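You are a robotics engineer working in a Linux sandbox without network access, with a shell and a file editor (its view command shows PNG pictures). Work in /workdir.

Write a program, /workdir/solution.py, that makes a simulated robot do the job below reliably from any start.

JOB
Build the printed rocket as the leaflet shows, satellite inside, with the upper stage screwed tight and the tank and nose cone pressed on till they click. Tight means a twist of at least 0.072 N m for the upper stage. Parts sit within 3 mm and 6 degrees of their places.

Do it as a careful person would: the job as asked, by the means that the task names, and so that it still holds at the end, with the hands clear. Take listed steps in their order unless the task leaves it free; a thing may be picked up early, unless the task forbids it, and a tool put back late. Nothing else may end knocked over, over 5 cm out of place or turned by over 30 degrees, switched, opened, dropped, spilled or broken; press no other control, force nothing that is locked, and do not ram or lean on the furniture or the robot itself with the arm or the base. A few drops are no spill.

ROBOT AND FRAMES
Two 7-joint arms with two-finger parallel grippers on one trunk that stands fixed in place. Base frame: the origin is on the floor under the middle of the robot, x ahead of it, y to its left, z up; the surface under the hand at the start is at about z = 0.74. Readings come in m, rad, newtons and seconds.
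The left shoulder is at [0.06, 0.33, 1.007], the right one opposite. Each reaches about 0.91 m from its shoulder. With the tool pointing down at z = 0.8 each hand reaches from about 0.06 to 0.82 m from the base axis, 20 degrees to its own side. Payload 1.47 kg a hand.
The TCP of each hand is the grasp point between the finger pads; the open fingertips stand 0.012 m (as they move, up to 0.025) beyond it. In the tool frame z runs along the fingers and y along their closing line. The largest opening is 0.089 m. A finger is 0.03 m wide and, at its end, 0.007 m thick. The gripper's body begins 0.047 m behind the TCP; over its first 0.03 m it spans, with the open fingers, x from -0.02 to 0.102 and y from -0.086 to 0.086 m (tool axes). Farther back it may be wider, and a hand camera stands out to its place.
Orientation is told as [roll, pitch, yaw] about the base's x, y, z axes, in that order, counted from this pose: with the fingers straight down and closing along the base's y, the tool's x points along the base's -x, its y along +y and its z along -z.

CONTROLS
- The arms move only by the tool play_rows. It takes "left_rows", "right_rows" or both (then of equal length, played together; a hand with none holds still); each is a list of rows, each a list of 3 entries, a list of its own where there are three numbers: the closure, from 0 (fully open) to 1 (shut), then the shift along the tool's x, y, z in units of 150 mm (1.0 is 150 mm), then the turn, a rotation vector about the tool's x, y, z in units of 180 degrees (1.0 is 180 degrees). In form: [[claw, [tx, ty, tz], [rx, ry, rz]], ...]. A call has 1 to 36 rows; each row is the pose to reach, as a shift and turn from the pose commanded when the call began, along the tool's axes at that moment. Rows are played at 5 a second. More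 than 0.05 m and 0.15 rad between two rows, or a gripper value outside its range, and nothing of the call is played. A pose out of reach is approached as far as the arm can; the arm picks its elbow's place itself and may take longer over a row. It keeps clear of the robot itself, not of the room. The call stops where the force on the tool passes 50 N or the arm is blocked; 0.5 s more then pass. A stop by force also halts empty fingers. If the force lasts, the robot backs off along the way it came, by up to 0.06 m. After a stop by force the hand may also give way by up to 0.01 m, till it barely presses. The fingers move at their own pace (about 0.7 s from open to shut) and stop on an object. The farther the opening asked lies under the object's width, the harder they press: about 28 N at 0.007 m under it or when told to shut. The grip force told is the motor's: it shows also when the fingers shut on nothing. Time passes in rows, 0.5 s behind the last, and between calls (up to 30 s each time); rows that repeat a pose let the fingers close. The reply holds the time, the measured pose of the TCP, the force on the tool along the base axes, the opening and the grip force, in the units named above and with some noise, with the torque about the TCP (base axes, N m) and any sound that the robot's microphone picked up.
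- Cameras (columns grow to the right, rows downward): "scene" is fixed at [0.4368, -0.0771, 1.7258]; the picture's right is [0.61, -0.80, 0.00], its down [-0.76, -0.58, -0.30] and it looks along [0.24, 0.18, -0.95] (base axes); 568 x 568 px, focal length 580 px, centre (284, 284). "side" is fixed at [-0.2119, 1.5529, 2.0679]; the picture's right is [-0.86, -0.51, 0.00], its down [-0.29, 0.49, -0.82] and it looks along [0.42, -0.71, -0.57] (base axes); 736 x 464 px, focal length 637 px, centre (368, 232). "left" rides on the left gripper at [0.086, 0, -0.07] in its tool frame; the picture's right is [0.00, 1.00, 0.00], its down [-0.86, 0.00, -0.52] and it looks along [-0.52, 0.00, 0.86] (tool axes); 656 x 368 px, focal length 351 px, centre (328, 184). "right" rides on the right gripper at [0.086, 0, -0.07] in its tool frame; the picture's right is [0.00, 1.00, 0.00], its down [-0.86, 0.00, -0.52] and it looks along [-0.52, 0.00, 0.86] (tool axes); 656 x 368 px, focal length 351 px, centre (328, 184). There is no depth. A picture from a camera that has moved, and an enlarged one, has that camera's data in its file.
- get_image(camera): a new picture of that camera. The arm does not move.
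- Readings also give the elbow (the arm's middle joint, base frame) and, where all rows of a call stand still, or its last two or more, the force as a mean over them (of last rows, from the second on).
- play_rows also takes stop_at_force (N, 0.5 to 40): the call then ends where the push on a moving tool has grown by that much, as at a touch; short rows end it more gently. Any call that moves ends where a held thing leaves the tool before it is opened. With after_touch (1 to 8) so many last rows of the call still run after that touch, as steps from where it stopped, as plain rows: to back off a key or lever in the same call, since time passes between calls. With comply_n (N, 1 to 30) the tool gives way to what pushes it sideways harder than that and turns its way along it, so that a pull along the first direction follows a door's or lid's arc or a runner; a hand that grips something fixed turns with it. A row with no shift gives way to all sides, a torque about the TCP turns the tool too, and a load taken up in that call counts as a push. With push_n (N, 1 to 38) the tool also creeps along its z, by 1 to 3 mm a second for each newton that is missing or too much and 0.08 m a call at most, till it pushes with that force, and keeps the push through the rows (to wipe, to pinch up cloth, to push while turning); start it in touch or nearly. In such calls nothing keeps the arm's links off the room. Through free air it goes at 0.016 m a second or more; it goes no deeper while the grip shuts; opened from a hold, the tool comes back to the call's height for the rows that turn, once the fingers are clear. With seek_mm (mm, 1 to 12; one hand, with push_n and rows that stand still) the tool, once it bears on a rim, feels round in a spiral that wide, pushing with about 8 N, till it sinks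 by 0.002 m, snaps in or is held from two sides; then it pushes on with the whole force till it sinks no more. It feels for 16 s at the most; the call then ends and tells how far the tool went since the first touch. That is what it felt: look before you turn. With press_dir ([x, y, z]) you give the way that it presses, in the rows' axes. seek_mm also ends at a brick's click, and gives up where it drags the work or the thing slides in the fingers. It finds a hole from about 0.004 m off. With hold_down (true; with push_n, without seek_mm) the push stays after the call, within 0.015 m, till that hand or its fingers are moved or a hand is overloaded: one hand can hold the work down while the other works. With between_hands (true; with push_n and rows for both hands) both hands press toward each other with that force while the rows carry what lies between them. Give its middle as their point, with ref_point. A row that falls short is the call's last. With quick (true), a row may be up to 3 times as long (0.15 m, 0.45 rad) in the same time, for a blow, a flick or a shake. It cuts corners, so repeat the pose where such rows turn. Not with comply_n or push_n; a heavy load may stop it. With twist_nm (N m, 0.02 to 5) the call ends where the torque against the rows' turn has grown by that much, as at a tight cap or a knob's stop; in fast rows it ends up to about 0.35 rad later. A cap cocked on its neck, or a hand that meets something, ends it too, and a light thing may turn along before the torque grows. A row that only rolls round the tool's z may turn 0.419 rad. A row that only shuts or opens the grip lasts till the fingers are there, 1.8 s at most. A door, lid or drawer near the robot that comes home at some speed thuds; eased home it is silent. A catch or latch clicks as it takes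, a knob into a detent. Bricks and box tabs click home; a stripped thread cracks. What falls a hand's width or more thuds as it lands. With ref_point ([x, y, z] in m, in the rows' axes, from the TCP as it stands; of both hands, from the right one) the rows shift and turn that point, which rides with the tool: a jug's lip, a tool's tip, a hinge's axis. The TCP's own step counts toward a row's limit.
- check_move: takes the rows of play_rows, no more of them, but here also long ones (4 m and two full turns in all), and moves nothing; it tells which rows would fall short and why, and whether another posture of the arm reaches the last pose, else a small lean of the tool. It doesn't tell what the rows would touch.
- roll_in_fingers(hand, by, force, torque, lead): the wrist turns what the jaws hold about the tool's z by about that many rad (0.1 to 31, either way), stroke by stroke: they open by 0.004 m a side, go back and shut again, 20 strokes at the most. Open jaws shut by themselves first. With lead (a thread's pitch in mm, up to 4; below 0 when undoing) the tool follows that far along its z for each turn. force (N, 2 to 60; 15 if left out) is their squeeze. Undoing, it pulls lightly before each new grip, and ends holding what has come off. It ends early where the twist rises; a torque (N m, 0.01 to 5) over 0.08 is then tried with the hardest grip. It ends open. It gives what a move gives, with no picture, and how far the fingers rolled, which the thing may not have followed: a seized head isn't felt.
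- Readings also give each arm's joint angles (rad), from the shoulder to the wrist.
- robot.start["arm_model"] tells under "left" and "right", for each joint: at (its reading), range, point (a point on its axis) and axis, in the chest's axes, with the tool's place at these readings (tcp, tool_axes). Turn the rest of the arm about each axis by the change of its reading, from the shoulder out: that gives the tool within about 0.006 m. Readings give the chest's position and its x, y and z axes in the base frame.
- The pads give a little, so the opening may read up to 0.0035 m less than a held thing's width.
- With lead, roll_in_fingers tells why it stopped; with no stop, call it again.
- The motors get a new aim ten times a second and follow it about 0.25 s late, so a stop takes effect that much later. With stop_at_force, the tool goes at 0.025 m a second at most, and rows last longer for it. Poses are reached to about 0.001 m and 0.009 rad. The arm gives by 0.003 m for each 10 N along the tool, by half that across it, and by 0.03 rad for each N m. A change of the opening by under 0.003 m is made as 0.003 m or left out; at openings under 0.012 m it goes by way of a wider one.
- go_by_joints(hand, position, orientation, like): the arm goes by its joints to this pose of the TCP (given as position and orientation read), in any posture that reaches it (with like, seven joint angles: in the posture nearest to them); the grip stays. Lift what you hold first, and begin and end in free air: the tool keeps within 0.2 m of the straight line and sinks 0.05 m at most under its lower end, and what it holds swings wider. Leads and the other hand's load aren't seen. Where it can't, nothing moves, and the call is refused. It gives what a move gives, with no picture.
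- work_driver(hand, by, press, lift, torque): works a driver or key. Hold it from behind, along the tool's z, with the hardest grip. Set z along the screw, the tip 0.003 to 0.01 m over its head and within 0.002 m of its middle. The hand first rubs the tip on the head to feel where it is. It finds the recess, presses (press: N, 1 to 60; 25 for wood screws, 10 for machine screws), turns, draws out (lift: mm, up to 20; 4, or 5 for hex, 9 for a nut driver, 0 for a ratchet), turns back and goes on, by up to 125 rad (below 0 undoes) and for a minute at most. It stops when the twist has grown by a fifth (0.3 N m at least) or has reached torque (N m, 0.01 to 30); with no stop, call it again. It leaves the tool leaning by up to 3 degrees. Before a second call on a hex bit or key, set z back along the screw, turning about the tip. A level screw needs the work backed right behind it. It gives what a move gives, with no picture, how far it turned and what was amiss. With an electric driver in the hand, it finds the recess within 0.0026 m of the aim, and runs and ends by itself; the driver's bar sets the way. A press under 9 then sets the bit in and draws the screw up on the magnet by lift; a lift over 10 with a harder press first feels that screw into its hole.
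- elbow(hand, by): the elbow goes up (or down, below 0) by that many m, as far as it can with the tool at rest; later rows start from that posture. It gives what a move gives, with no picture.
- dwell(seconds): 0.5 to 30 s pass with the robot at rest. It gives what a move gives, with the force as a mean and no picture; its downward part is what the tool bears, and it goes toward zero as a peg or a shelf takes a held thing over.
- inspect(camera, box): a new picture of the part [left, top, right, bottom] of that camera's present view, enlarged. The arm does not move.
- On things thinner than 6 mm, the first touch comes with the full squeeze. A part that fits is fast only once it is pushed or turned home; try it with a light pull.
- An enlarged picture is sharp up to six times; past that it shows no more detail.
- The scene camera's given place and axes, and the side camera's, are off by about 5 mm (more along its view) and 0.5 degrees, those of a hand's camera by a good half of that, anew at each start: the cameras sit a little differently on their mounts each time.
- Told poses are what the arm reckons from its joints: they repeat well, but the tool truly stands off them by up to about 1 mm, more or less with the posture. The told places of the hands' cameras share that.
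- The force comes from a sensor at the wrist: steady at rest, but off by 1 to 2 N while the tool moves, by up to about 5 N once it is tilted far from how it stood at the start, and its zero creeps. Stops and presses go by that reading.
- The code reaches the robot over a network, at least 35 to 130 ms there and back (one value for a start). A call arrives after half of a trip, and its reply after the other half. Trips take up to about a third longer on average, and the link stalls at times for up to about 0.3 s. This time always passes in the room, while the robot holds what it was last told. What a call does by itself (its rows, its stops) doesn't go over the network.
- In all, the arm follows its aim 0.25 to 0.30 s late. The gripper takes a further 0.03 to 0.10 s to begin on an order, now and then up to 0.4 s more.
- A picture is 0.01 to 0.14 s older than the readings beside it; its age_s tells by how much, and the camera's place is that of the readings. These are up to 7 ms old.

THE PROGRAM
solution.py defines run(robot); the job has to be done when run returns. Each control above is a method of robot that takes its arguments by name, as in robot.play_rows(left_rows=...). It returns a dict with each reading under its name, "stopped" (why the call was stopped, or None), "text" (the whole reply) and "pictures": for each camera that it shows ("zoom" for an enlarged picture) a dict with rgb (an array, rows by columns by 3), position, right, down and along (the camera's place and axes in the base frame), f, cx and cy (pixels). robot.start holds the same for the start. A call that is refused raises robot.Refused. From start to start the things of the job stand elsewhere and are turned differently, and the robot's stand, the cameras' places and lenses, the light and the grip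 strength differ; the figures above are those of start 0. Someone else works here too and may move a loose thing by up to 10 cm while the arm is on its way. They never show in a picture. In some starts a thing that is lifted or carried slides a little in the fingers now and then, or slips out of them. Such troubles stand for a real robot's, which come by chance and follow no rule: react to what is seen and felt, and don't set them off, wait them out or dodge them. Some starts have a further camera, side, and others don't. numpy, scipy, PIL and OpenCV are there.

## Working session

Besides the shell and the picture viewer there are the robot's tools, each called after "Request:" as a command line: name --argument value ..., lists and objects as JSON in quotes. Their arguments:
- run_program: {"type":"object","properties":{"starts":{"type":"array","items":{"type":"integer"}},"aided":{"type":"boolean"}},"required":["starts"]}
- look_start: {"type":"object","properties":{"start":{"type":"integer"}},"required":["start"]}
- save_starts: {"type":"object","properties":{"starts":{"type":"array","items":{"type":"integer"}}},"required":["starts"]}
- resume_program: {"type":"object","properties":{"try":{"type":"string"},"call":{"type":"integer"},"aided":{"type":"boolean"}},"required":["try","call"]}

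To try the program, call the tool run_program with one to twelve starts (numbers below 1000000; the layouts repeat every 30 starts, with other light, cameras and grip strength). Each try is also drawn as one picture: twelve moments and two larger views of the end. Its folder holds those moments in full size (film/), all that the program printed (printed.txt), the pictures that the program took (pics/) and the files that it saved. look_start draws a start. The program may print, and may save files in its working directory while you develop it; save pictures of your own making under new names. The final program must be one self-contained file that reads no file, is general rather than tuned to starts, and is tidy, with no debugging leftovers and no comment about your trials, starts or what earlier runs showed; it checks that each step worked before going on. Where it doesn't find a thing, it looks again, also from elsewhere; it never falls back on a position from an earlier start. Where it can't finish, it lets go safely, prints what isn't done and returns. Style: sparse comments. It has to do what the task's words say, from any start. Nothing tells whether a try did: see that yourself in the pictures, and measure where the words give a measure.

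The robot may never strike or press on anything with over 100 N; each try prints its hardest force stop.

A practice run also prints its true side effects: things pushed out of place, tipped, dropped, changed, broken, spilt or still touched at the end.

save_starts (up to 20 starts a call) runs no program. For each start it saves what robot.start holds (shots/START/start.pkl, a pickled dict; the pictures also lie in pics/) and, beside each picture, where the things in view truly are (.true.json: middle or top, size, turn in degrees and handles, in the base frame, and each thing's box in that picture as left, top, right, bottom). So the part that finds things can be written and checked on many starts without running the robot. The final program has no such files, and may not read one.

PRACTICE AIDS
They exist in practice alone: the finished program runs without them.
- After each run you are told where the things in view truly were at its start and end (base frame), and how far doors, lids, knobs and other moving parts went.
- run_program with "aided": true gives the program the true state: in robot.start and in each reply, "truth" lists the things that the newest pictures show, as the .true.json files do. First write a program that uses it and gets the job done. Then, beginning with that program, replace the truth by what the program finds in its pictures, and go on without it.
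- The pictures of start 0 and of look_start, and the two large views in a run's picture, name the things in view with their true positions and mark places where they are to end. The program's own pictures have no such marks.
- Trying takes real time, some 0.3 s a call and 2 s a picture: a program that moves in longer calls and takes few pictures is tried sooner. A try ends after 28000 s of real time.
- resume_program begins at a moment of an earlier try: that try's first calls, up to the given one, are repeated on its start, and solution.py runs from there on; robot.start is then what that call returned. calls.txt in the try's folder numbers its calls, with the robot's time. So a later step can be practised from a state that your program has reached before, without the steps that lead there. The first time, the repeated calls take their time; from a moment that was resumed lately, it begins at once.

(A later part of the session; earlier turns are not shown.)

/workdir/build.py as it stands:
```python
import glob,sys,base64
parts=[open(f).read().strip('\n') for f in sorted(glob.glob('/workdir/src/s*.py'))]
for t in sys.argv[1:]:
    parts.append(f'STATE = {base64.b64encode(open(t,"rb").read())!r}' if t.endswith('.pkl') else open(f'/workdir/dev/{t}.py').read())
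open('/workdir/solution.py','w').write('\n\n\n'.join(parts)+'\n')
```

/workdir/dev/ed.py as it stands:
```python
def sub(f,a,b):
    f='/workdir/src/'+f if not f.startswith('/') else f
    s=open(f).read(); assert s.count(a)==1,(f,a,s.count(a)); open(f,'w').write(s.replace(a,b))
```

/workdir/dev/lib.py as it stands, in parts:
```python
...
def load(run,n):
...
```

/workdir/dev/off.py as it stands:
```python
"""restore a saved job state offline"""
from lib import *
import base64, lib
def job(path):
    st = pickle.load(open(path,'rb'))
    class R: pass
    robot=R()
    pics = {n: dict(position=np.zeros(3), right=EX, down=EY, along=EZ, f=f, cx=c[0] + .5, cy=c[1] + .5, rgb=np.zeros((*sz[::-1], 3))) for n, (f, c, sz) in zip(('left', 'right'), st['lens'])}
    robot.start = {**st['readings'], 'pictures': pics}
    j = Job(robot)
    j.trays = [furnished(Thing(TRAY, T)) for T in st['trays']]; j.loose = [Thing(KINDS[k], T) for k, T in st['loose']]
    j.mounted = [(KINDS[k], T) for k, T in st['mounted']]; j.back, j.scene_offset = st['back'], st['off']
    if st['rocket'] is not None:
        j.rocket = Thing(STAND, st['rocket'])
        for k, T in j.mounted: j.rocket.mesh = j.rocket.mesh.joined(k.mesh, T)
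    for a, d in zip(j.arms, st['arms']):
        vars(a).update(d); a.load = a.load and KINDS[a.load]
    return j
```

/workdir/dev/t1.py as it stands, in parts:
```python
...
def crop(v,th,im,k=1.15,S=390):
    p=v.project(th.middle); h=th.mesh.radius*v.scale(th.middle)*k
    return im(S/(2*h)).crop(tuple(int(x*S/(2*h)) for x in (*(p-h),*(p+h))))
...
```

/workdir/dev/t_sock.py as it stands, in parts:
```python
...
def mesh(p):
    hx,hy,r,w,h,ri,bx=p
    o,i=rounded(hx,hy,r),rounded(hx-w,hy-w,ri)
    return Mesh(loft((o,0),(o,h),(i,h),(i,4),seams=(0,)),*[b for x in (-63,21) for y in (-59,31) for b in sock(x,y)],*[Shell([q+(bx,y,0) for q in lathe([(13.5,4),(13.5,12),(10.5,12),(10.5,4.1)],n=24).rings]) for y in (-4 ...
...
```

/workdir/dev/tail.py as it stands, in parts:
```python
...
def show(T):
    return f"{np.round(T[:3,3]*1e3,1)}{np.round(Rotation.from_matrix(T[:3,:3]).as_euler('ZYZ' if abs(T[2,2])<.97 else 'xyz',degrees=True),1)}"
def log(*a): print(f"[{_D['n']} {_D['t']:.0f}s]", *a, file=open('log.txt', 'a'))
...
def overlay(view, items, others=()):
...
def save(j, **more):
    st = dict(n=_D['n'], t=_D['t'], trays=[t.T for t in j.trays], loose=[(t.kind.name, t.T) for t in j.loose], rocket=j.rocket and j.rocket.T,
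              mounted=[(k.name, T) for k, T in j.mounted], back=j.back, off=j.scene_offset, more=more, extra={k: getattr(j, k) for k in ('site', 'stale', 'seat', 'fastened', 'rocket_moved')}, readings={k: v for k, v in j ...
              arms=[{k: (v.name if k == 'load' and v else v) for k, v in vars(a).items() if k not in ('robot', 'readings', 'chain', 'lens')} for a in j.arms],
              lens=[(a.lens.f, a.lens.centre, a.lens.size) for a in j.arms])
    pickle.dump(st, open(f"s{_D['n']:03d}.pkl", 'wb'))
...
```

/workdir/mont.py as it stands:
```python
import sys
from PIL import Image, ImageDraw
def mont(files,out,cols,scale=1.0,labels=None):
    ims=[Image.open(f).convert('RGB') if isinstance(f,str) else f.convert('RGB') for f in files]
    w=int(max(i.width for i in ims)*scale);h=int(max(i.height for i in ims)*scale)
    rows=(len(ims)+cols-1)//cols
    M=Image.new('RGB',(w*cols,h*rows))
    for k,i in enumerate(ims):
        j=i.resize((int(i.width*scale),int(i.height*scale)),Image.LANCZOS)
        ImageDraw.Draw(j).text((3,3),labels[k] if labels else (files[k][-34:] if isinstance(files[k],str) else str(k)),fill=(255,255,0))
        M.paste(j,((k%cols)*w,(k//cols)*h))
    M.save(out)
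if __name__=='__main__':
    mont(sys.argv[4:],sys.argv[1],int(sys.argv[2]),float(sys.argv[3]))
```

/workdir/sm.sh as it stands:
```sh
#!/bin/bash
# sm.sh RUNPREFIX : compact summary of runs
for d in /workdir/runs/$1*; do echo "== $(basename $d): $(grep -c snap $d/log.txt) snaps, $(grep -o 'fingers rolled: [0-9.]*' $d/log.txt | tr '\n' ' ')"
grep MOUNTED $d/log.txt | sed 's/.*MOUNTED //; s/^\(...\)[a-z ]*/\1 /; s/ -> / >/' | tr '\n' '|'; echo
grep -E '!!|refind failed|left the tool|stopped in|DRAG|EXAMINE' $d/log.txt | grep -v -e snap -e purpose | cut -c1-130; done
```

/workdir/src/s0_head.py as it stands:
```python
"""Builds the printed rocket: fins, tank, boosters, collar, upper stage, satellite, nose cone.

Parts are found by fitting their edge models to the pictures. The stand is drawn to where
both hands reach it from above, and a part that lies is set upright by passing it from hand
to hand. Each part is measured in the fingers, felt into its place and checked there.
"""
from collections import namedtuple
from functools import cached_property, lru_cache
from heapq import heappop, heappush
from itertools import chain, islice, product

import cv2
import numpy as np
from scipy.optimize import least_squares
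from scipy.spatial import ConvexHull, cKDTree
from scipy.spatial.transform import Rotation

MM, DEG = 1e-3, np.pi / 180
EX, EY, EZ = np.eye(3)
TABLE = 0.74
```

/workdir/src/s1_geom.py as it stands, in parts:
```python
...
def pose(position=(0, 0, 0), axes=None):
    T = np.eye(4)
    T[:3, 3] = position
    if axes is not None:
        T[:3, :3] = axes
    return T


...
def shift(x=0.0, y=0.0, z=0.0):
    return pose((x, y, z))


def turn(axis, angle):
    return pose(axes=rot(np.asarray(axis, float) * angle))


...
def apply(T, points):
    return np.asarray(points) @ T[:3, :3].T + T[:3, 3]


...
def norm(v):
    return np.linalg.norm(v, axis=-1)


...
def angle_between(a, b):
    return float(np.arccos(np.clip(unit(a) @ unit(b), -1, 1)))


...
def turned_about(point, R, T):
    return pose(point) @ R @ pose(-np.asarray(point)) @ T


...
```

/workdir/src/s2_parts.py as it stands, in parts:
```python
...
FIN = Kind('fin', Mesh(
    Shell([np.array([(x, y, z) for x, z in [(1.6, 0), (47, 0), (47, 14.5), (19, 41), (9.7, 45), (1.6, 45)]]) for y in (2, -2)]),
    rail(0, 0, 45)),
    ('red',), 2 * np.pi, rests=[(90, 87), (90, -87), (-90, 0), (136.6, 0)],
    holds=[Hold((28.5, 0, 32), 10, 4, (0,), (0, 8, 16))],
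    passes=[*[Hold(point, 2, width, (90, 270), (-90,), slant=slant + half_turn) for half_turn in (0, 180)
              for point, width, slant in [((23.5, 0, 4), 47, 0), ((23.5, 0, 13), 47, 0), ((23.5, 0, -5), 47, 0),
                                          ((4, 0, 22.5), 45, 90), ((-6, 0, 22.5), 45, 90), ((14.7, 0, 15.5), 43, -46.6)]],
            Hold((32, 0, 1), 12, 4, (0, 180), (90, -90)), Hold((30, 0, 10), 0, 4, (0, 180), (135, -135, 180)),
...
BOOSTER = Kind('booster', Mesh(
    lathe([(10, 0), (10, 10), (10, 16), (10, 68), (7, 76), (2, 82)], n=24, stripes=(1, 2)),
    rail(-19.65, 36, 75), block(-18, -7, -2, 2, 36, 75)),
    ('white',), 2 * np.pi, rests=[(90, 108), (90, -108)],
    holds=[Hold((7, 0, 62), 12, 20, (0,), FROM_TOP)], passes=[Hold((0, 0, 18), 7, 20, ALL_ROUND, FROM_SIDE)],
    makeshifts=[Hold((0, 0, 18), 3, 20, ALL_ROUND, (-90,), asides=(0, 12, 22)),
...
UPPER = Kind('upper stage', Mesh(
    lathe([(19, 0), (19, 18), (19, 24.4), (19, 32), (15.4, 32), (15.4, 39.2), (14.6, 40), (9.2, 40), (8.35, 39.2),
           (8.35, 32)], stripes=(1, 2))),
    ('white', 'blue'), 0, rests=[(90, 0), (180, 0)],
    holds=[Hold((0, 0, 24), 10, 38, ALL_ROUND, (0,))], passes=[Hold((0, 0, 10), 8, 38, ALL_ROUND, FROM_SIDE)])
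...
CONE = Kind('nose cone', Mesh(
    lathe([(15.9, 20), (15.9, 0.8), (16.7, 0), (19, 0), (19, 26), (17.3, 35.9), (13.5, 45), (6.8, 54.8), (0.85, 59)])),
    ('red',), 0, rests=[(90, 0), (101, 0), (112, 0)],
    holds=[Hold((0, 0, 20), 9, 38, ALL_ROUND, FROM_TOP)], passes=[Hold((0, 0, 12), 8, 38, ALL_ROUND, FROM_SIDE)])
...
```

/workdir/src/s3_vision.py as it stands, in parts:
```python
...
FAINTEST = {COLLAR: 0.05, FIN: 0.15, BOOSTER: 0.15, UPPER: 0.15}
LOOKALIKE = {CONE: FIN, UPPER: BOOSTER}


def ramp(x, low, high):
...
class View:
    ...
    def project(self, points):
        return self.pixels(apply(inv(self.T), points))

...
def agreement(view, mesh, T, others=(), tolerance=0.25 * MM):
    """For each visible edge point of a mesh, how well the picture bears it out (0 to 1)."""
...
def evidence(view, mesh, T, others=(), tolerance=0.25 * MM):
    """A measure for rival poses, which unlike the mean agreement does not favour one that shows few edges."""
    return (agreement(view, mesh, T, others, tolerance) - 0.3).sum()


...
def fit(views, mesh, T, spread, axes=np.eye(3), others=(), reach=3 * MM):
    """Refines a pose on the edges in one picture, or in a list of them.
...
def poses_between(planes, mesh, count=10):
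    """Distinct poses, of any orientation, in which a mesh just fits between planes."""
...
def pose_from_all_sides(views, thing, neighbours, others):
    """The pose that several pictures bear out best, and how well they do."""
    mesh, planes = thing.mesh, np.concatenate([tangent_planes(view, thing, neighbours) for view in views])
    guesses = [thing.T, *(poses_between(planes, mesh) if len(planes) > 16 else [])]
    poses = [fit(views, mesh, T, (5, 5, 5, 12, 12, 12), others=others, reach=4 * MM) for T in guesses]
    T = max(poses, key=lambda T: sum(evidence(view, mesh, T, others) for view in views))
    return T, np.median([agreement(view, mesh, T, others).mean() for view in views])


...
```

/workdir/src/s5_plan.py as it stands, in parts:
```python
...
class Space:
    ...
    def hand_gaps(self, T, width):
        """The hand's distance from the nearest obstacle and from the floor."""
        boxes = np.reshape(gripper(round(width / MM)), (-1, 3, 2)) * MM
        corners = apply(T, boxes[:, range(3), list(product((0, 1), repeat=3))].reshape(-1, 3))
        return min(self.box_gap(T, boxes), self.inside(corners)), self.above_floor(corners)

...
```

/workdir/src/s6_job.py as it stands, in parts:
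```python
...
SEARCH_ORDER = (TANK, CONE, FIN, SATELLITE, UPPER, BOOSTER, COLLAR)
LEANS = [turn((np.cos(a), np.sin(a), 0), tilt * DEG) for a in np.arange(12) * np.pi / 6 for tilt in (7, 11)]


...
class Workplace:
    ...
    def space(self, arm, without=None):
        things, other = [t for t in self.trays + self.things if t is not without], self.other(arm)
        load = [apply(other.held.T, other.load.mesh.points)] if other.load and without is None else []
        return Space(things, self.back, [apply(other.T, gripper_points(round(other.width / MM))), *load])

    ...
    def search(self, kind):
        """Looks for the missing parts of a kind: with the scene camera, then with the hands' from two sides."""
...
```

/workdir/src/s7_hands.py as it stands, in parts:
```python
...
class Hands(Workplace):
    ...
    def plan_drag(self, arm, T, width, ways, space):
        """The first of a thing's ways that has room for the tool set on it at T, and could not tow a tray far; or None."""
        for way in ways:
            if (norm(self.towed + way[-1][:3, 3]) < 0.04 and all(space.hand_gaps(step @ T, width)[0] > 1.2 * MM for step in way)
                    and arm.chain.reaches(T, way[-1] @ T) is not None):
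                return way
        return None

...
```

View /workdir/v/a.png

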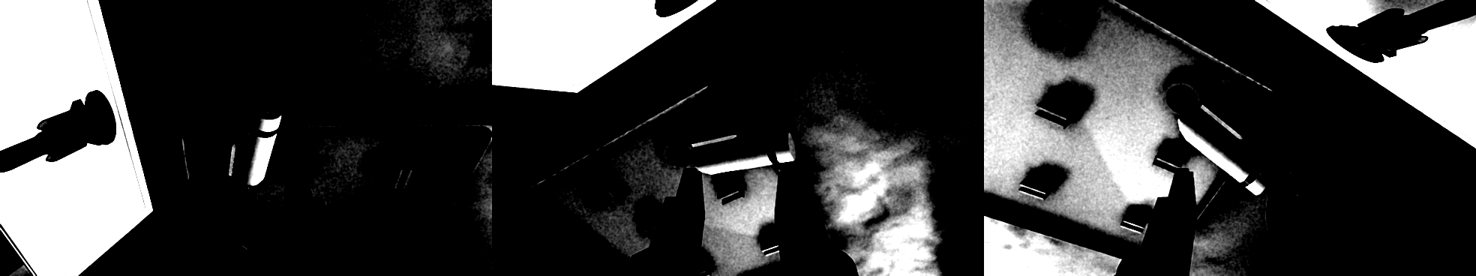

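```bash
cd /workdir/dev && cat ed.py && cat > e9.py <<'E'
from ed import sub
sub('s6_job.py', "LEANS = [turn((np.cos(a), np.sin(a), 0), tilt * DEG) for a in np.arange(12) * np.pi / 6 for tilt in (7, 11)]\n", "")
sub('s3_vision.py', "LOOKALIKE = {CONE: FIN, UPPER: BOOSTER}\n", "LOOKALIKE = {CONE: FIN, UPPER: BOOSTER}\nLEANS = [turn((np.cos(a), np.sin(a), 0), tilt * DEG) for a in np.arange(12) * np.pi / 6 for tilt in (7, 11)]\n")
sub('s3_vision.py', '''    guesses = [thing.T, *(poses_between(planes, mesh) if len(planes) > 16 else [])]
    poses = [fit(views, mesh, T, (5, 5, 5, 12, 12, 12), others=others, reach=4 * MM) for T in guesses]
    T = max(poses, key=lambda T: sum(evidence(view, mesh, T, others) for view in views))
    return T, np.median([agreement(view, mesh, T, others).mean() for view in views])
''', '''    T, guesses = thing.T, [thing.T, *(poses_between(planes, mesh) if len(planes) > 16 else [])]
    for _ in range(4):
        poses = [fit(views, mesh, guess, (5, 5, 5, 12, 12, 12), others=others, reach=4 * MM) for guess in guesses]
        T = max([T, *poses], key=lambda U: sum(evidence(view, mesh, U, others) for view in views))
        quality = np.median([agreement(view, mesh, T, others).mean() for view in views])
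        if quality > 0.6:
            break
        guesses = [shift(z=rise) @ turned_about(apply(T, mesh.middle), lean, T)
                   for lean, rise in product(LEANS[1::4], (0, 8 * MM))]
    return T, quality
''')
sub('s7_hands.py', '''        """The first of a thing's ways that has room for the tool set on it at T, and could not tow a tray far; or None."""
        for way in ways:
            if (norm(self.towed + way[-1][:3, 3]) < 0.04 and all(space.hand_gaps(step @ T, width)[0] > 1.2 * MM for step in way)
''', '''        """The first of a thing's ways with room for the tool set on it at T, cut short so as not to tow a tray far."""
        for whole in ways:
            way = list(takewhile(lambda step: norm(self.towed + step[:3, 3]) < 0.04, whole))
            if (len(way) >= min(4, len(whole)) and all(space.hand_gaps(step @ T, width)[0] > 1.2 * MM for step in way)
''')
sub('s0_head.py', "from itertools import chain, islice, product\n", "from itertools import chain, islice, product, takewhile\n")
sub('s2_parts.py', """                                          ((4, 0, 22.5), 45, 90), ((-6, 0, 22.5), 45, 90), ((14.7, 0, 15.5), 43, -46.6)]],""",
"""                                          ((4, 0, 22.5), 45, 90), ((-6, 0, 22.5), 45, 90), ((15, 0, 22.5), 45, 90),
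                                          ((14.7, 0, 15.5), 43, -46.6)]],""")
E
python3 e9.py && cat > t_ex.py <<'E'
from off import *
import re,time
for d in sorted(glob.glob('/workdir/runs/03[012]_*')):
    run=os.path.basename(d); k=0
    for l in open(d+'/log.txt'):
        m=re.search(r'EXAMINE ([a-z ]+) ([0-9.]+) \[([0-9, ]+)\] (\[.*?\])',l)
        if not m or float(m[2])>0.6: continue
        k+=1
        if k>2: break
        try: views=[load(run,int(n)) for n in m[3].split(',')]
        except Exception: continue
        mid=np.array(m[4].strip('[]').split(),float)*MM
        c=[t for t in views[0].things if t.kind.name==m[1]]
        th=min(c,key=lambda t:norm(t.middle-mid)); nb=[t for t in views[0].things if t is not th]
        t=time.time(); T,q=pose_from_all_sides(views,th,nb,[(n.mesh,n.T) for n in nb])
        print(run,m[1],m[2],m[4],'->',round(q,2),np.round(apply(T,th.mesh.middle)*1e3,1),f'tilt {angle_between(T[:3,2],EZ)/DEG:.0f} {time.time()-t:.0f}s',flush=True)
E
python3 t_ex.py
```

```text
def sub(f,a,b):
    f='/workdir/src/'+f if not f.startswith('/') else f
    s=open(f).read(); assert s.count(a)==1,(f,a,s.count(a)); open(f,'w').write(s.replace(a,b))
030_start23 fin 0.00 [774.  191.1 745.4] -> 0.54 [775.6 194.  760.8] tilt 77 2s
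030_start25 fin 0.52 [668.9 152.8 755.2] -> 0.51 [664.7 149.1 765.6] tilt 96 3s
030_start25 fin 0.52 [649.7  90.3 747.7] -> 0.71 [647.5  91.3 752.9] tilt 92 0s
030_start6 fin 0.49 [573.5 198.3 753. ] -> 0.67 [571.8 199.1 750.5] tilt 86 2s
030_start7 fin 0.59 [588.1 217.7 747.3] -> 0.27 [586.7 214.8 750.6] tilt 76 8s
030_start7 fin 0.57 [588.  217.7 747.2] -> 0.51 [591.6 217.4 751.9] tilt 85 9s
031_start16 booster 0.57 [775.7 342.  784.5] -> 0.7 [776.2 342.2 785. ] tilt 0 2s
031_start16 satellite 0.58 [ 543.7 -119.1  748.3] -> 0.58 [ 543.7 -119.1  748.3] tilt 93 12s
031_start22 booster 0.60 [700.4 130.8 785.5] -> 0.64 [700.4 130.8 785.6] tilt 0 4s
031_start22 booster 0.60 [700.4 220.7 785.6] -> 0.62 [700.4 220.7 785.7] tilt 0 3s
031_start24 fin 0.56 [517.2 169.2 753.8] -> 0.57 [517.4 169.7 754.1] tilt 90 8s
031_start3 fin 0.58 [586.8 271.1 752.5] -> 0.49 [585.8 271.1 752.1] tilt 91 8s
031_start8 fin 0.01 [533.7 -23.9 746.7] -> 0.1 [538.4 -11.2 748.5] tilt 101 8s
032_start11 collar 0.01 [ 660.5 -234.6  752.2] -> 0.01 [ 661.5 -234.8  754.4] tilt 12 18s
032_start14 booster 0.23 [690.4 183.8 749. ] -> 0.73 [689.  186.4 759.1] tilt 104 11s
032_start14 booster 0.24 [690.5 183.5 750.3] -> 0.72 [689.1 186.2 759. ] tilt 103 11s
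032_start22 booster 0.56 [700.5 220.9 785.2] -> 0.59 [700.5 220.9 785.3] tilt 0 13s
032_start22 booster 0.58 [393.1 196.8 748.7] -> 0.58 [393.1 196.8 748.7] tilt 90 15s
032_start24 fin 0.53 [525.2 168.5 753. ] -> 0.49 [522.3 167.3 752.4] tilt 78 8s
032_start24 fin 0.53 [525.2 168.7 753.3] -> 0.45 [522.4 167.5 752.4] tilt 78 9s
```

```bash
cd /workdir/dev && cat > t_24b.py <<'E'
from off import *
views=[load('032_start24',n) for n in (100,102,104)]
th=[t for t in views[0].things if t.kind is FIN][0]
T0=pose(np.array([551.4,150.1,747.])*MM, Rotation.from_euler('ZYZ',[99.3,88.7,103.7],degrees=True).as_matrix())
T,q=pose_from_all_sides(views,th,[],[])
print(show(th.T),show(T),q)
rows=[]
for U in (T0,T):
    print([round(evidence(v,th.mesh,U)) for v in views],[round(agreement(v,th.mesh,U).mean(),2) for v in views], apply(U,th.mesh.vertices)[:,2].min(), apply(U,th.mesh.vertices)[:,2].max())
    r=[]
    for v in views:
        im=overlay(v,[(th.mesh,U)],up=4); c=(v.project(apply(U,th.mesh.middle))*4).astype(int)
        r.append(np.array(im.crop((c[0]-220,c[1]-220,c[0]+220,c[1]+220))))
    rows.append(np.hstack(r))
Image.fromarray(np.vstack(rows)).save('/workdir/v/a.png')
E
rm -f ../v/a.png; python3 t_24b.py
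```

```text
[553.77 148.95 750.98] [98.84 90.42 87.57] [551.39 150.13 746.98] [ 99.3   88.72 103.71] 0.5303632765974887
[80, 98, 80] [np.float64(0.53), np.float64(0.56), np.float64(0.49)] 0.7431828657914719 0.7604000921897638
[79, 98, 80] [np.float64(0.53), np.float64(0.56), np.float64(0.49)] 0.7431661338068344 0.7603881411807263
```

View /workdir/v/a.png

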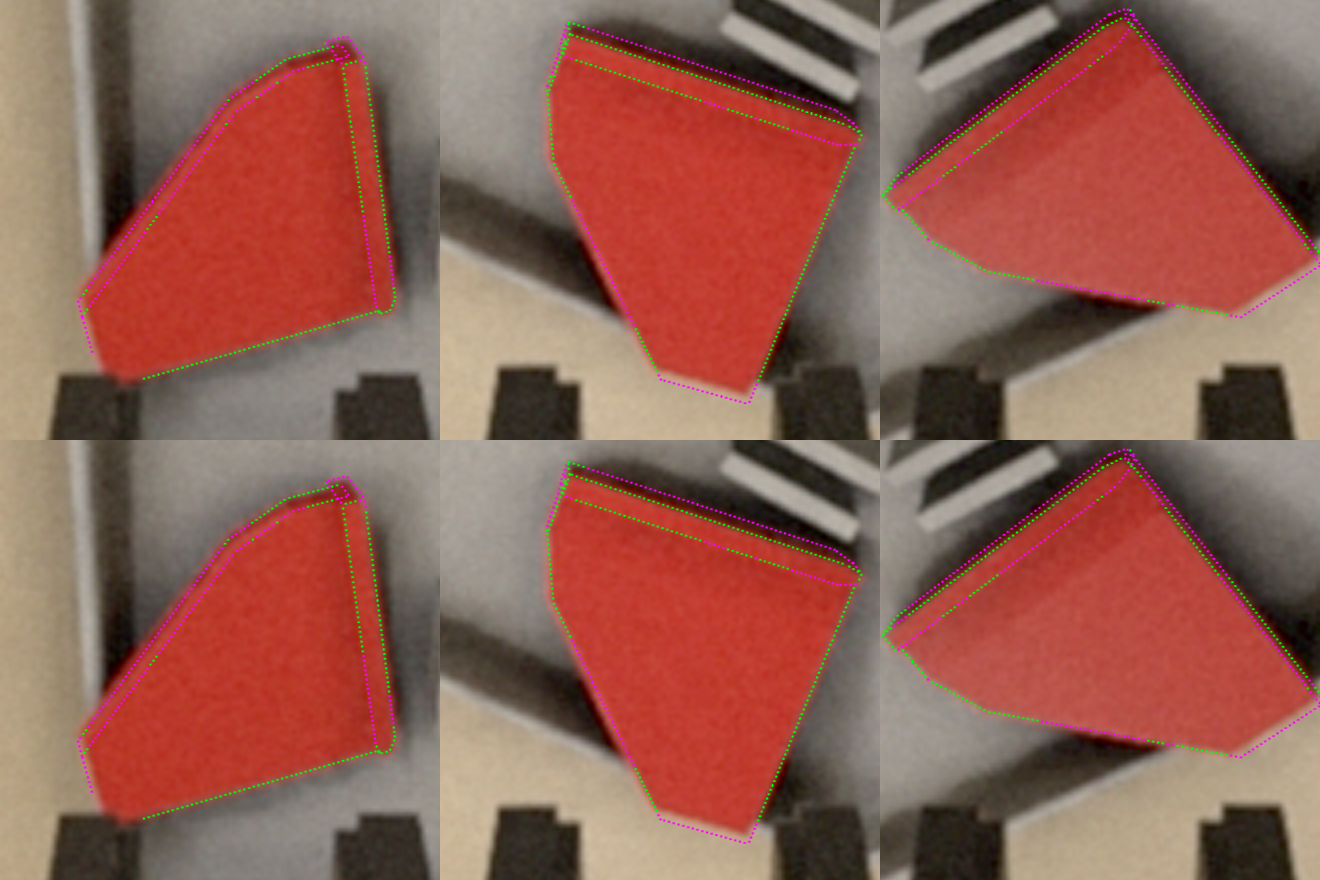

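```bash
cd /workdir/dev && (python3 t_mc.py 60 fin > /tmp/mc1.txt 2>&1 &) ; python3 t_mc.py 30 booster collar satellite; sleep 20; cat /tmp/mc1.txt; cat xr.py; sed -n '100,108p' ../runs/032_start24/calls.txt | cut -c1-150; grep -n "DROP" ../runs/032_start24/log.txt ../runs/032_start14/log.txt
```

```text
booster 30 drags 1 30 0.7s
collar 29 drags 2 30 2.5s 21:[ 0.45 -0.01]g0
satellite 27 drags 2 30 1.5s 3:[0.38 0.04]g0 21:[ 0.5  -0.01]g0 25:[0.44 0.04]g0
fin 58 drags 4 60 0.8s 47:[ 0.43 -0.01]g0 58:[0.4  0.04]g0
def run(robot):
    job, m = restore(robot)
    all(job.persist(job.mount, step) for step in STEPS[len(job.mounted):])
    job.persist(job.leave)
    left = [step.kind.name for step in STEPS[len(job.mounted):]]
    print(f'Not done: {", ".join(left)}.' if left else 'The rocket is built.')
100 229.2 s get_image
101 232.0 s go_by_joints
102 232.1 s get_image
103 234.1 s go_by_joints
104 234.2 s get_image
105 243.3 s play_rows
106 243.4 s get_image
107 245.4 s go_by_joints
108 245.5 s get_image
../runs/032_start24/log.txt:10:[41 98s] DROP fin 0.32 [536.8 136.4 794.3][   0.    -0.2 -148.1]
../runs/032_start14/log.txt:22:[125 277s] DROP booster 0.25 [638.4 106.5 887.6][ 2.1 -2.7 51.6]
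```

```bash
cd /workdir && python3 build.py runs/032_start24/s097.pkl tail xr && python3 - <<'E'
import pickle
for f in ('runs/032_start24/s097.pkl','runs/032_start14/s146.pkl'):
    s=pickle.load(open(f,'rb')); print(s['n'],s['t'],[k for k,_ in s['loose']],s['extra']['stale'])
E
```

```text
97 220.8 ['fin', 'booster', 'booster', 'tank', 'nose cone', 'satellite', 'upper stage', 'collar'] False
146 322.6 ['nose cone', 'satellite', 'upper stage', 'collar', 'booster'] False
```

Request:
resume_program --try "032_start24" --call 97 --aided true

```text
start 24: the program ran to its end; ended at 703 s after 189 calls; force stops 0; side effects: none; picture: runs/033_start24/film.png
truly, at the start (base frame, m): rocket stand middle [0.573, -0.003, 0.783], turned 20.0 degrees; rocket fin middle [0.563, 0.267, 0.766], turned -90.0 degrees; rocket fin middle [0.647, 0.267, 0.766], turned -90.0 degrees; rocket fin middle [0.563, 0.177, 0.766], turned -90.0 degrees; rocket fin middle [0.647, 0.177, 0.766], turned -90.0 degrees; rocket booster middle [0.7, 0.27, 0.785], turned 0.0 degrees; rocket booster middle [0.7, 0.18, 0.785], turned 0.0 degrees; rocket collar middle [0.689, -0.266, 0.75], turned -91.0 degrees; model satellite middle [0.54, -0.214, 0.756], turned -91.0 degrees; fuel tank middle [0.687, -0.169, 0.786], turned -86.0 degrees; upper stage middle [0.623, -0.189, 0.764], turned 78.0 degrees; nose cone middle [0.639, -0.275, 0.762], turned -23.0 degrees; fin tray middle [0.625, 0.225, 0.748], turned -90.0 degrees; teal t-shirt middle [0.757, -0.552, 0.788], its own corners (two of the hem, then the upper outer ends) [[0.663, -0.56, 0.747], [0.768, -0.533, 0.746], [0.677, -0.681, 0.756], [0.688, -0.492, 0.745]], the middle of its top edge [0.868, -0.584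, 0.749], 12% lying open; wash basket middle [0.765, -0.575, 0.782], turned -90.0 degrees
truly, at the end (base frame, m): rocket stand middle [0.392, 0.002, 0.783], turned 43.0 degrees; rocket fin middle [0.353, 0.003, 0.79], turned 178.0 degrees; rocket fin middle [0.391, -0.037, 0.79], turned -92.0 degrees; rocket fin middle [0.431, 0.001, 0.79], turned -2.0 degrees; rocket fin middle [0.393, 0.04, 0.79], turned 88.0 degrees; rocket booster middle [0.37, -0.018, 0.839], turned -138.0 degrees; rocket booster middle [0.414, 0.022, 0.839], turned 42.0 degrees; rocket collar middle [0.392, 0.002, 0.88], turned -50.0 degrees; model satellite middle [0.392, 0.002, 0.93], turned -71.0 degrees; fuel tank middle [0.392, 0.002, 0.856], turned -138.0 degrees; upper stage middle [0.392, 0.002, 0.906], turned 89.0 degrees; nose cone middle [0.392, 0.002, 0.948], turned 151.0 degrees
Setback: the fin has to be taken anew.
Setback: the satellite is no longer where it was.
The rocket is built.
```

```bash
cd /workdir && ./sm.sh 033 | cut -c1-200; python3 build.py runs/032_start14/s146.pkl tail xr
```

```text
== 033_start24: 2 snaps, fingers rolled: 12.182 
fin 44.9 >1.1|tan 1.2 >1.2|boo 0.0 >0.0|boo -0.9 >-0.9|col 0.4 >0.4|upp 5.8 >5.8|sat 0.4 >0.4|nos 1.7 >1.7|
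[101 228s] refind failed fin
[107 234s] EXAMINE fin 0.50 [103, 105, 107] [525.6 168.3 753.6] [552.  150.1 747.8][ 99.9  88.9 103.3]
[120 267s] !! the fin has to be taken anew
[231 579s] refind failed satellite
[237 584s] EXAMINE satellite 0.08 [233, 235, 237] [ 555.5 -239.3  797.8] [ 556.6 -246.1  787.9][ 99.   35.1 -95.6]
[237 584s] !! the satellite is no longer where it was
```

Request:
resume_program --try "032_start14" --call 146 --aided true

```text
start 14: the program ran to its end; ended at 679 s after 130 calls; force stops 0; side effects: none; picture: runs/034_start14/film.png
truly, at the start (base frame, m): rocket stand middle [0.651, 0.062, 0.783], turned -60.0 degrees; rocket fin middle [0.563, 0.317, 0.766], turned -90.0 degrees; rocket fin middle [0.647, 0.317, 0.766], turned -90.0 degrees; rocket fin middle [0.563, 0.227, 0.766], turned -90.0 degrees; rocket fin middle [0.647, 0.227, 0.766], turned -90.0 degrees; rocket booster middle [0.7, 0.32, 0.785], turned 0.0 degrees; rocket booster middle [0.7, 0.23, 0.785], turned 0.0 degrees; rocket collar middle [0.699, -0.228, 0.75], turned -132.0 degrees; model satellite middle [0.547, -0.168, 0.756], turned -87.0 degrees; fuel tank middle [0.69, -0.113, 0.786], turned -82.0 degrees; upper stage middle [0.566, -0.118, 0.764], turned 162.0 degrees; nose cone middle [0.602, -0.19, 0.762], turned -106.0 degrees; fin tray middle [0.625, 0.275, 0.748], turned -90.0 degrees; rocket section tray middle [0.631, -0.164, 0.747], turned -87.0 degrees
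truly, at the end (base frame, m): rocket stand middle [0.405, -0.001, 0.783], turned -135.0 degrees; rocket fin middle [0.405, 0.038, 0.79], turned 90.0 degrees; rocket fin middle [0.366, -0.001, 0.79], turned 180.0 degrees; rocket fin middle [0.405, -0.04, 0.79], turned -90.0 degrees; rocket fin middle [0.444, -0.001, 0.79], turned 0.0 degrees; rocket booster middle [0.384, -0.022, 0.839], turned -136.0 degrees; rocket booster middle [0.427, 0.02, 0.839], turned 44.0 degrees; rocket collar middle [0.405, -0.001, 0.88], turned 150.0 degrees; model satellite middle [0.405, -0.001, 0.93], turned -47.0 degrees; fuel tank middle [0.405, -0.001, 0.856], turned 44.0 degrees; upper stage middle [0.405, -0.001, 0.906], turned 177.0 degrees; nose cone middle [0.405, -0.001, 0.948], turned -126.0 degrees; fin tray middle [0.624, 0.276, 0.748], turned -90.0 degrees
Setback: missed the collar.
The rocket is built.
```

```bash
cd /workdir; ./sm.sh 034 | cut -c1-200; grep -n -B6 -A8 "missed the collar" runs/034_start14/log.txt | cut -c1-200; grep -n -i "satellite" runs/033_start24/log.txt | cut -c1-200 | head -20; rm -f v/a.png; python3 mont.py v/a.png 2 1 runs/033_start24/o231.png runs/033_start24/o233.png
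```

```text
== 034_start14: 1 snaps, fingers rolled: 12.2 
boo 33.2 >-2.6|col 0.5 >0.5|upp 6.2 >6.2|sat 0.5 >0.5|nos 0.6 >0.6|
[151 331s] refind failed booster
[157 337s] EXAMINE booster 0.66 [153, 155, 157] [689.3 186.3 759.2] [679.5 147.7 770.1][ 82.6 103.7 104.7]
[193 436s] !! missed the collar
1-[151 331s] refind failed booster
2-[157 337s] EXAMINE booster 0.66 [153, 155, 157] [689.3 186.3 759.2] [679.5 147.7 770.1][ 82.6 103.7 104.7]
3-[175 380s] passed booster [ 6.8 -0.  74.5][179.9   0.1 179.9]
4-[185 420s] seat booster True 0.72 [ 0.08 -0.35  0.11] 0.7
5-[185 420s] MOUNTED booster 33.2 -> -2.6
6:[193 436s] !! missed the collar
7-[195 438s] detect 2.7s tra0.76 tra0.60
8-[196 438s] detect 3.5s nos0.61 sat0.84 upp0.68 col0.77
9-[211 484s] seat collar True 0.76 [-0.35  0.18  0.28] 0.4
10-[211 484s] MOUNTED collar 0.5 -> 0.5
11-[225 568s]     roll_in_fingers the twist at the wrist rose to the torque asked for ['fingers rolled: 12.2', 'strokes: 6', 'stopped: the twist at the wrist rose to the torque asked for']
12-[227 569s] seat upper stage True 0.74 [ 0.18 -0.8   1.47] 0.3
13-[227 569s] MOUNTED upper stage 6.2 -> 6.2
14-[243 604s] seat satellite True 0.74 [0.56 0.01 1.21] 0.7
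19:[231 579s] refind failed satellite
20:[237 584s] EXAMINE satellite 0.08 [233, 235, 237] [ 555.5 -239.3  797.8] [ 556.6 -246.1  787.9][ 99.   35.1 -95.6]
22:[237 584s] !! the satellite is no longer where it was
23:[255 621s] seat satellite True 0.77 [0.45 0.51 1.57] 0.6
24:[255 621s] MOUNTED satellite 0.4 -> 0.4
```

View /workdir/v/a.png

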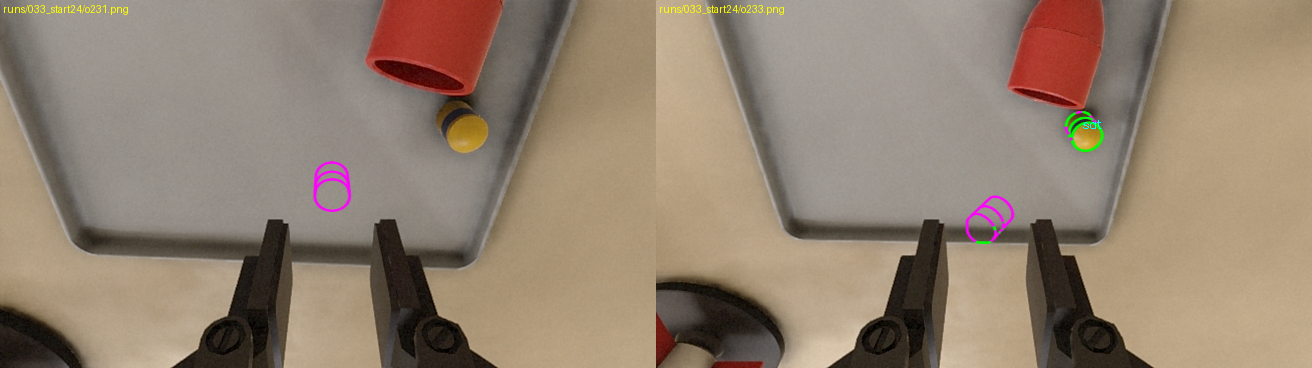

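```bash
cd /workdir && cat tr.sh; ./tr.sh 034_start14 186 203 260; rm -f v/a.png; ls runs/034_start14/o18*.png runs/034_start14/o19*.png
```

```text
#!/bin/bash
# tr.sh RUN FROM TO : compact trace between call numbers
awk -v a=$2 -v b=$3 '{n=$1; gsub(/[][]/,"",n); if (n ~ /^[0-9]+$/) {c=n+0} if (c>=a && c<=b && n ~ /^[0-9]+$/) print}' /workdir/runs/$1/trace.txt | sed "s/ q\[[^]]*\]//; s/'stop_at_force'/saf/; s/  */ /g; s/stopped in row/STOP/; s/(left hand): //; s/(right hand): //; s/the force on the tool changed.*//" | cut -c1-${4:-190}
 186 424.5 r play [434.5 26.5 918.6][ 0.3 0.9 46.4] w59.7 F[ 0.2 0.2 -0.2] 
 187 427.4 r go_b [ 698.5 -230.4 896.8][ 0.5 -0.1 68.6] w59.7 F[ 0.1 0.4 -0.1] 
 188 428.7 r play [ 698.8 -230.1 807.2][ 0.2 -0.1 68.6] w59.7 F[0.3 0.1 0.3] 
[189] refind collar 0.69 moved [-0.41 1.13 1.04] 0.3 [ 697.6 -229.3 743.9][-0.1 0.2 -1.4]
[189] grip collar [ 697.6 -229.3 743.9][-0.1 0.2 -1.4] G [ 0. 0. 23.8][-180. 0. -110.] 60
 190 432.9 r play {saf: 5} [ 697.9 -229.9 767.3][ 0.2 -0.1 68.6] w59.7 F[0.5 0.1 0.3] 
 191 433.9 r play [ 697.9 -230. 767.7][ 0.1 -0.1 68.6] w40.9 F[0.8 0. 1.2] 
 192 434.9 r play [ 697.8 -230. 767.5][ 0.2 0. 68.6] w59.7 F[ 0.3 0.2 -0.1] 
 193 435.9 r play [ 697.8 -229.5 807.4][ 0.1 -0.1 68.6] w59.7 F[ 0.3 -0.1 -0.2] 
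 194 438.4 r go_b [ 329.8 -450.3 1029.6][ 0.1 -0.2 68.5] w59.7 F[ 0.1 0.1 -0.1] 
 197 448.2 r play [ 330.5 -450.2 1029.7][ 0.2 -0.2 68.6] w52.8 F[ 0.4 -0.1 -0.1] 
 198 453.4 r go_b [ 705.3 -164. 807.2][ -0.2 0.1 -29.8] w52.8 F[ 0.3 0. -0.1] 
[199] refind collar 0.71 moved [0.25 0.74 1.22] 1.8 [ 705.3 -163.4 744.2][-0. 0.1 -1.7]
[199] grip collar [ 705.3 -163.4 744.2][-0. 0.1 -1.7] G [ 0. 0. 23.8][180. 0. 150.] 60
 200 456.8 r play [ 705.2 -164.1 806.9][ -0.2 0. -29.8] w59.7 F[ 0.3 -0.2 -0.1] 
 201 459.0 r play {saf: 5} [ 705.3 -163.4 767.8][ 0. 0.1 -31.6] w59.7 F[ 0.4 -0.1 0. ] 
 202 460.5 r play [ 705.4 -163.4 768. ][ -0. 0.1 -31.5] w45.2 F[ 0.4 -0.2 0.1] 
 203 461.9 r play {saf: 8} [ 705.6 -163.3 787.4][ -0. 0.1 -31.5] w45.2 F[ 0.1 -0.3 -0.4] 
runs/034_start14/o185.png
runs/034_start14/o189.png
runs/034_start14/o195.png
runs/034_start14/o196.png
runs/034_start14/o199.png
```

```bash
cd /workdir && python3 build.py && python3 - <<'E'
import ast,re,collections
src=open('solution.py').read(); t=ast.parse(src)
names=collections.Counter()
for n in ast.walk(t):
    if isinstance(n,ast.Name) and isinstance(n.ctx,ast.Load): names[n.id]+=1
    if isinstance(n,ast.Attribute) and isinstance(n.ctx,ast.Load): names[n.attr]+=1
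defs=set()
for n in ast.walk(t):
    if isinstance(n,(ast.FunctionDef,ast.ClassDef)): defs.add(n.name)
    if isinstance(n,ast.Name) and isinstance(n.ctx,ast.Store): defs.add(n.id)
    if isinstance(n,ast.Attribute) and isinstance(n.ctx,ast.Store): defs.add(n.attr)
    if isinstance(n,(ast.Import,ast.ImportFrom)): defs|={a.asname or a.name for a in n.names}
print('unused',[d for d in defs if not names[d] and not d.startswith('_')])
for f in ast.walk(t):
    if isinstance(f,ast.FunctionDef):
        used={n.id for n in ast.walk(f) if isinstance(n,ast.Name) and isinstance(n.ctx,ast.Load)}
        st={n.id for n in ast.walk(f) if isinstance(n,ast.Name) and isinstance(n.ctx,ast.Store)}|{a.arg for a in f.args.args}
        u=st-used-{'_','self'}
        if u: print(f.name,u)
L=src.split('\n'); print(len(L),'lines; >120:',sum(len(l)>120 for l in L),'max',max(map(len,L)))
print([l for l in L if re.search(r'open\(|pickle|truth|log\(.[^n]|save',l) and 'np.log' not in l])
E
cat src/s1_geom.py | sed -n 1,183p
```

```text
unused ['run']
1800 lines; >120: 27 max 130
[]
# ---------------------------------------------------------------- geometry

def rot(vector):
    return Rotation.from_rotvec(vector).as_matrix()


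def rotvec(matrix):
    return Rotation.from_matrix(matrix).as_rotvec()


def pose(position=(0, 0, 0), axes=None):
    T = np.eye(4)
    T[:3, 3] = position
    if axes is not None:
        T[:3, :3] = axes
    return T


def frame(position, axes):
    return pose(position, Rotation.from_matrix(np.transpose(axes)).as_matrix())


def shift(x=0.0, y=0.0, z=0.0):
    return pose((x, y, z))


def turn(axis, angle):
    return pose(axes=rot(np.asarray(axis, float) * angle))


def inv(T):
    return pose(-T[:3, :3].T @ T[:3, 3], T[:3, :3].T)


def apply(T, points):
    return np.asarray(points) @ T[:3, :3].T + T[:3, 3]


def from_twist(twist):
    return pose(twist[:3], rot(twist[3:]))


def to_twist(T):
    return np.r_[T[:3, 3], rotvec(T[:3, :3])]


def norm(v):
    return np.linalg.norm(v, axis=-1)


def unit(v):
    return np.asarray(v, float) / norm(v)


def wrap(angle, period=2 * np.pi):
    return (angle + period / 2) % period - period / 2


def bearing(v):
    return float(np.arctan2(v[1], v[0]))


def angle_between(a, b):
    return float(np.arccos(np.clip(unit(a) @ unit(b), -1, 1)))


def apart(A, B):
    """Distance and angle between two poses."""
    return norm(A[:3, 3] - B[:3, 3]), norm(rotvec(A[:3, :3].T @ B[:3, :3]))


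def swing(a, b):
    """The smallest turn that takes direction a to direction b."""
    axis = np.cross(a, b)
    return turn(axis / (norm(axis) + 1e-12), angle_between(a, b))


def turned_about(point, R, T):
    return pose(point) @ R @ pose(-np.asarray(point)) @ T


def upright(T):
    """The pose set level on the table."""
    return shift(T[0, 3], T[1, 3], TABLE) @ turn(EZ, bearing(T[:3, 0]))


# ---------------------------------------------------------------- meshes

Shell = namedtuple('Shell', 'rings stripes seams', defaults=((), ()))


class Mesh:
    """Closed shells lofted through rings of points (mm). Stripes show as edges, seams never do."""

    def __init__(self, *shells):
        self.shells = shells
        vertices, faces, ring_of, stripes, seams = [], [], [], [], []
        for shell in shells:
            first, n = len(vertices), len(shell.rings[0])
            vertices.extend(np.concatenate(shell.rings))
            index = first + np.arange(len(shell.rings) * n).reshape(-1, n)
            faces += [list(index[0, ::-1]), list(index[-1])]
            for low, high in zip(index, index[1:]):
                faces += [[low[i - 1], low[i], high[i], high[i - 1]] for i in range(n)]
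            ring_of.extend(np.repeat(index[:, 0], n))
            stripes += [index[k, 0] for k in shell.stripes]
            seams += [index[k, 0] for k in shell.seams]
        self.vertices = np.array(vertices) * MM
        self.sides = np.array([(f[i - 1], f[i]) for f in faces for i in range(len(f))])
        self.side_face = np.array([k for k, f in enumerate(faces) for _ in f])
        self.anchors = self.vertices[[f[0] for f in faces]]
        normals = np.zeros((len(faces), 3))
        np.add.at(normals, self.side_face, np.cross(*self.vertices[self.sides.T]))
        self.normals = normals / (norm(normals)[:, None] + 1e-15)
        order = np.lexsort(np.sort(self.sides, axis=1).T)
        self.edges = self.sides[order[::2]]
        self.edge_faces = self.side_face[order].reshape(-1, 2)
        a, b = np.array(ring_of)[self.edges.T]
        bend = np.einsum('ij,ij->i', *self.normals[self.edge_faces.T])
        along = np.diff(self.vertices[self.edges], axis=1)[:, 0]
        convex = np.einsum('ij,ij->i', np.cross(*self.normals[self.edge_faces.T]), along) > 0
        self.creased = (convex & (bend < np.cos(38 * DEG))) | ((a == b) & np.isin(a, stripes))
        self.shown = ~((a == b) & np.isin(a, seams))
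        self.middle = (self.vertices.min(0) + self.vertices.max(0)) / 2
        self.radius = norm(self.vertices - self.middle).max()

    @cached_property
    def points(self):
        """Points along all edges, a few millimetres apart."""
        ends = self.vertices[self.edges]
        points = np.concatenate([np.linspace(a, b, int(norm(b - a) / 0.002) + 2) for a, b in ends])
        return points[np.unique(np.floor(points / 0.003), axis=0, return_index=True)[1]]

    def joined(self, other, T):
        """This mesh with another one set at a pose."""
        return Mesh(*self.shells, *[shell._replace(rings=apply(T, np.array(shell.rings) * MM) / MM) for shell in other.shells])

    def outline(self, eye):
        """The edges that face an eye point, each with its outer side: 1 or -1 on the contour, 0 on a crease."""
        front = np.einsum('ij,ij->i', self.normals, eye - self.anchors) > 0
        a, b = front[self.edge_faces.T]
        seen = self.shown & ((a != b) | (self.creased & a & b))
        return self.edges[seen], (1 * a - b)[seen]

    def hides(self, T, points):
        """Which camera-frame points lie behind the mesh, T being its pose in the camera."""
        vertices = apply(T, self.vertices)
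        hidden = np.zeros(len(points), bool)
        if vertices[:, 2].min() < 0.005:
            return hidden
        flat, q = vertices[:, :2] / vertices[:, 2:], points[:, :2] / points[:, 2:]
        near = np.flatnonzero(((q > flat.min(0)) & (q < flat.max(0))).all(axis=1))
        if not len(near):
            return hidden
        normals = self.normals @ T[:3, :3].T
        offsets = np.einsum('ij,ij->i', normals, apply(T, self.anchors))
        facing = offsets[self.side_face] < 0
        a, b = flat[self.sides[facing].T].astype(np.float32)
        front, starts = np.unique(self.side_face[facing], return_index=True)
        x, y = q[near].T.astype(np.float32)[:, :, None]
        slope = (b[:, 0] - a[:, 0]) / (b[:, 1] - a[:, 1] + 1e-12)
        crossed = ((a[:, 1] > y) != (b[:, 1] > y)) & (x < a[:, 0] + (y - a[:, 1]) * slope)
        inside = np.logical_xor.reduceat(crossed, starts, axis=1)
        height = points[near] @ normals[front].T - offsets[front]
        hidden[near] = (inside & (height < -0.05 * MM)).any(axis=1)
        return hidden


def lathe(profile, n=36, x=0, y=0, **marks):
    a = np.arange(n) * 2 * np.pi / n
    return Shell([np.c_[x + r * np.cos(a), y + r * np.sin(a), np.full(n, z)] for r, z in profile], **marks)


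def loft(*levels, **marks):
    return Shell([np.c_[np.array(outline, float), np.full(len(outline), z)] for outline, z in levels], **marks)


def rectangle(x0, x1, y0, y1):
    return [(x0, y0), (x1, y0), (x1, y1), (x0, y1)]


def block(x0, x1, y0, y1, z0, z1):
    return loft((rectangle(x0, x1, y0, y1), z0), (rectangle(x0, x1, y0, y1), z1))
```

```bash
cd /workdir && grep -nE '^.{121,}$' src/*.py
```

```text
src/s1_geom.py:136:        return Mesh(*self.shells, *[shell._replace(rings=apply(T, np.array(shell.rings) * MM) / MM) for shell in other.shells])
src/s2_parts.py:46:    lathe([(64.9, 0), (64.9, 11)], n=72, seams=(0,)), loft((slotted(45, 135, 225, 315), 27), (slotted(45, 135, 225, 315), 74)),
src/s2_parts.py:50:    Shell([np.array([(x, y, z) for x, z in [(1.6, 0), (47, 0), (47, 14.5), (19, 41), (9.7, 45), (1.6, 45)]]) for y in (2, -2)]),
src/s2_parts.py:76:    holds=[Hold((0, 0, 2), 1.4, 46, ALL_ROUND, FROM_TOP[:5], shut=40.5)], passes=[Hold((0, 0, 0), 6, 47, ALL_ROUND, (-180,))])
src/s2_parts.py:92:TRAY = Kind('tray', Mesh(loft((rounded(117.5, 107.5, 9), 0), (rounded(117.5, 107.5, 9), 14), seams=(0,))), ('grey',), np.pi)
src/s3_vision.py:145:    return np.c_[slope, np.cross(arms, slope), outer], offset, clear / (1 + (offset / (0.6 * within)) ** 2) / within ** 2
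src/s3_vision.py:158:        J, offset, weight = map(np.concatenate, zip(*[misfit(v, mesh, T, pivot, others, reach * 0.7 ** step) for v in views]))
src/s3_vision.py:250:    x, y, _ = (view.T[:3, 3] + rays * (TABLE + 0.03 - view.T[2, 3]) / np.minimum(rays[..., 2:], -1e-3)).transpose(2, 0, 1)
src/s3_vision.py:256:            cv2.fillConvexPoly(image, np.round(view.silhouette(np.concatenate(shell.rings) * MM, thing.T)).astype(np.int32), 0)
src/s3_vision.py:264:        edged = ramp(cv2.blur(norm(view.ridges) * free, (int(radius) + 1,) * 2) * radius, 0, 3) if kind is not TRAY else 1
src/s3_vision.py:345:        misses = [apply(view.T @ from_twist(x[:6]) @ inv(view.T) @ T @ turn(EZ, np.pi * (T[:3, 0] @ first[:3, 0] < 0)), points)
src/s5_plan.py:45:        return self.box_gap(T, np.array([[(-0.016, 0.016), (-width / 2 - 0.004, width / 2 + 0.004), (-0.04, fingertip(width))]]))
src/s5_plan.py:88:        if all(clear(q) for a, b in legs for q in np.linspace(a, b, int(norm((b - a)[:6]) * 30 + abs(b - a)[6] * 7) + 3)[1:-1]):
src/s5_plan.py:112:        yield Hold(None, 0, width, (), ()), inv(thing.T) @ T @ shift(14 * MM * np.sign(pitch), 0, -fingertip(width * MM))
src/s5_plan.py:140:        hover = next((H for H in hovers if min(*whole.hand_gaps(H, grasp.opening), alone.hand_gaps(H, 0)[0]) > 12 * MM), None)
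src/s5_plan.py:148:    """Ways for a thing to slide to where the fingers have room round it, the easiest first; each is a list of shifts."""
src/s5_plan.py:151:    near = (z > low + 2 * MM) & (z < max(corners[:, 2].max(), low + 15 * MM)) & (norm(space.points - thing.middle) < 0.18)
src/s6_job.py:167:            neighbours = [t for t in self.loose if t is not thing] + [Thing(kind, self.rocket.T @ T) for kind, T in self.mounted]
src/s6_job.py:181:            if near is not thing and not near.examined and norm(near.middle - thing.middle) < 0.1 and view.share_seen(near) > 0.8:
src/s7_hands.py:8:        return Space([t for t in self.trays + self.things if t is not thing], self.back, slack=self.misses % 3 * 2.5 * MM)
src/s7_hands.py:122:        height = next((h for h in np.arange(0.02, 0.09, 0.01) if space.load_gap(held.mesh, shift(z=h) @ held.T) > 12 * MM), 0.09)
src/s7_hands.py:198:            choice = choose_grasp(taker, thing, grasp_poses(*kind.holds), self.space(taker, thing), usable, -thing.T[:3, 2])
src/s7_hands.py:211:                thing.T = fit(view, kind.mesh, best_spin(view, kind, thing.T, fingers), (1, 1, 1, 1, 1, 4), others=fingers)
src/s7_hands.py:227:                yield (np.abs(q - arm.joints).max() + 3 * abs(q[2]) + 3 * ramp(abs(q[6]), 2.2, 3) + 20 * MM / gap), place, q
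src/s8_job.py:38:        for place in [self.site + (x, y, 0) for y, x in product((0, 0.2, -0.2), (0.2, 0))] if self.rocket is None else ():
src/s8_job.py:41:                self.rocket = next(iter(detect(view, {STAND: 1}, (0.25, self.back, -0.55, 0.55), lambda point: TABLE)), None)
src/s8_job.py:199:                    if norm(apply(error, part.mesh.middle) - part.mesh.middle) < 2.5 * MM and error[2, 2] > np.cos(5 * DEG):
```

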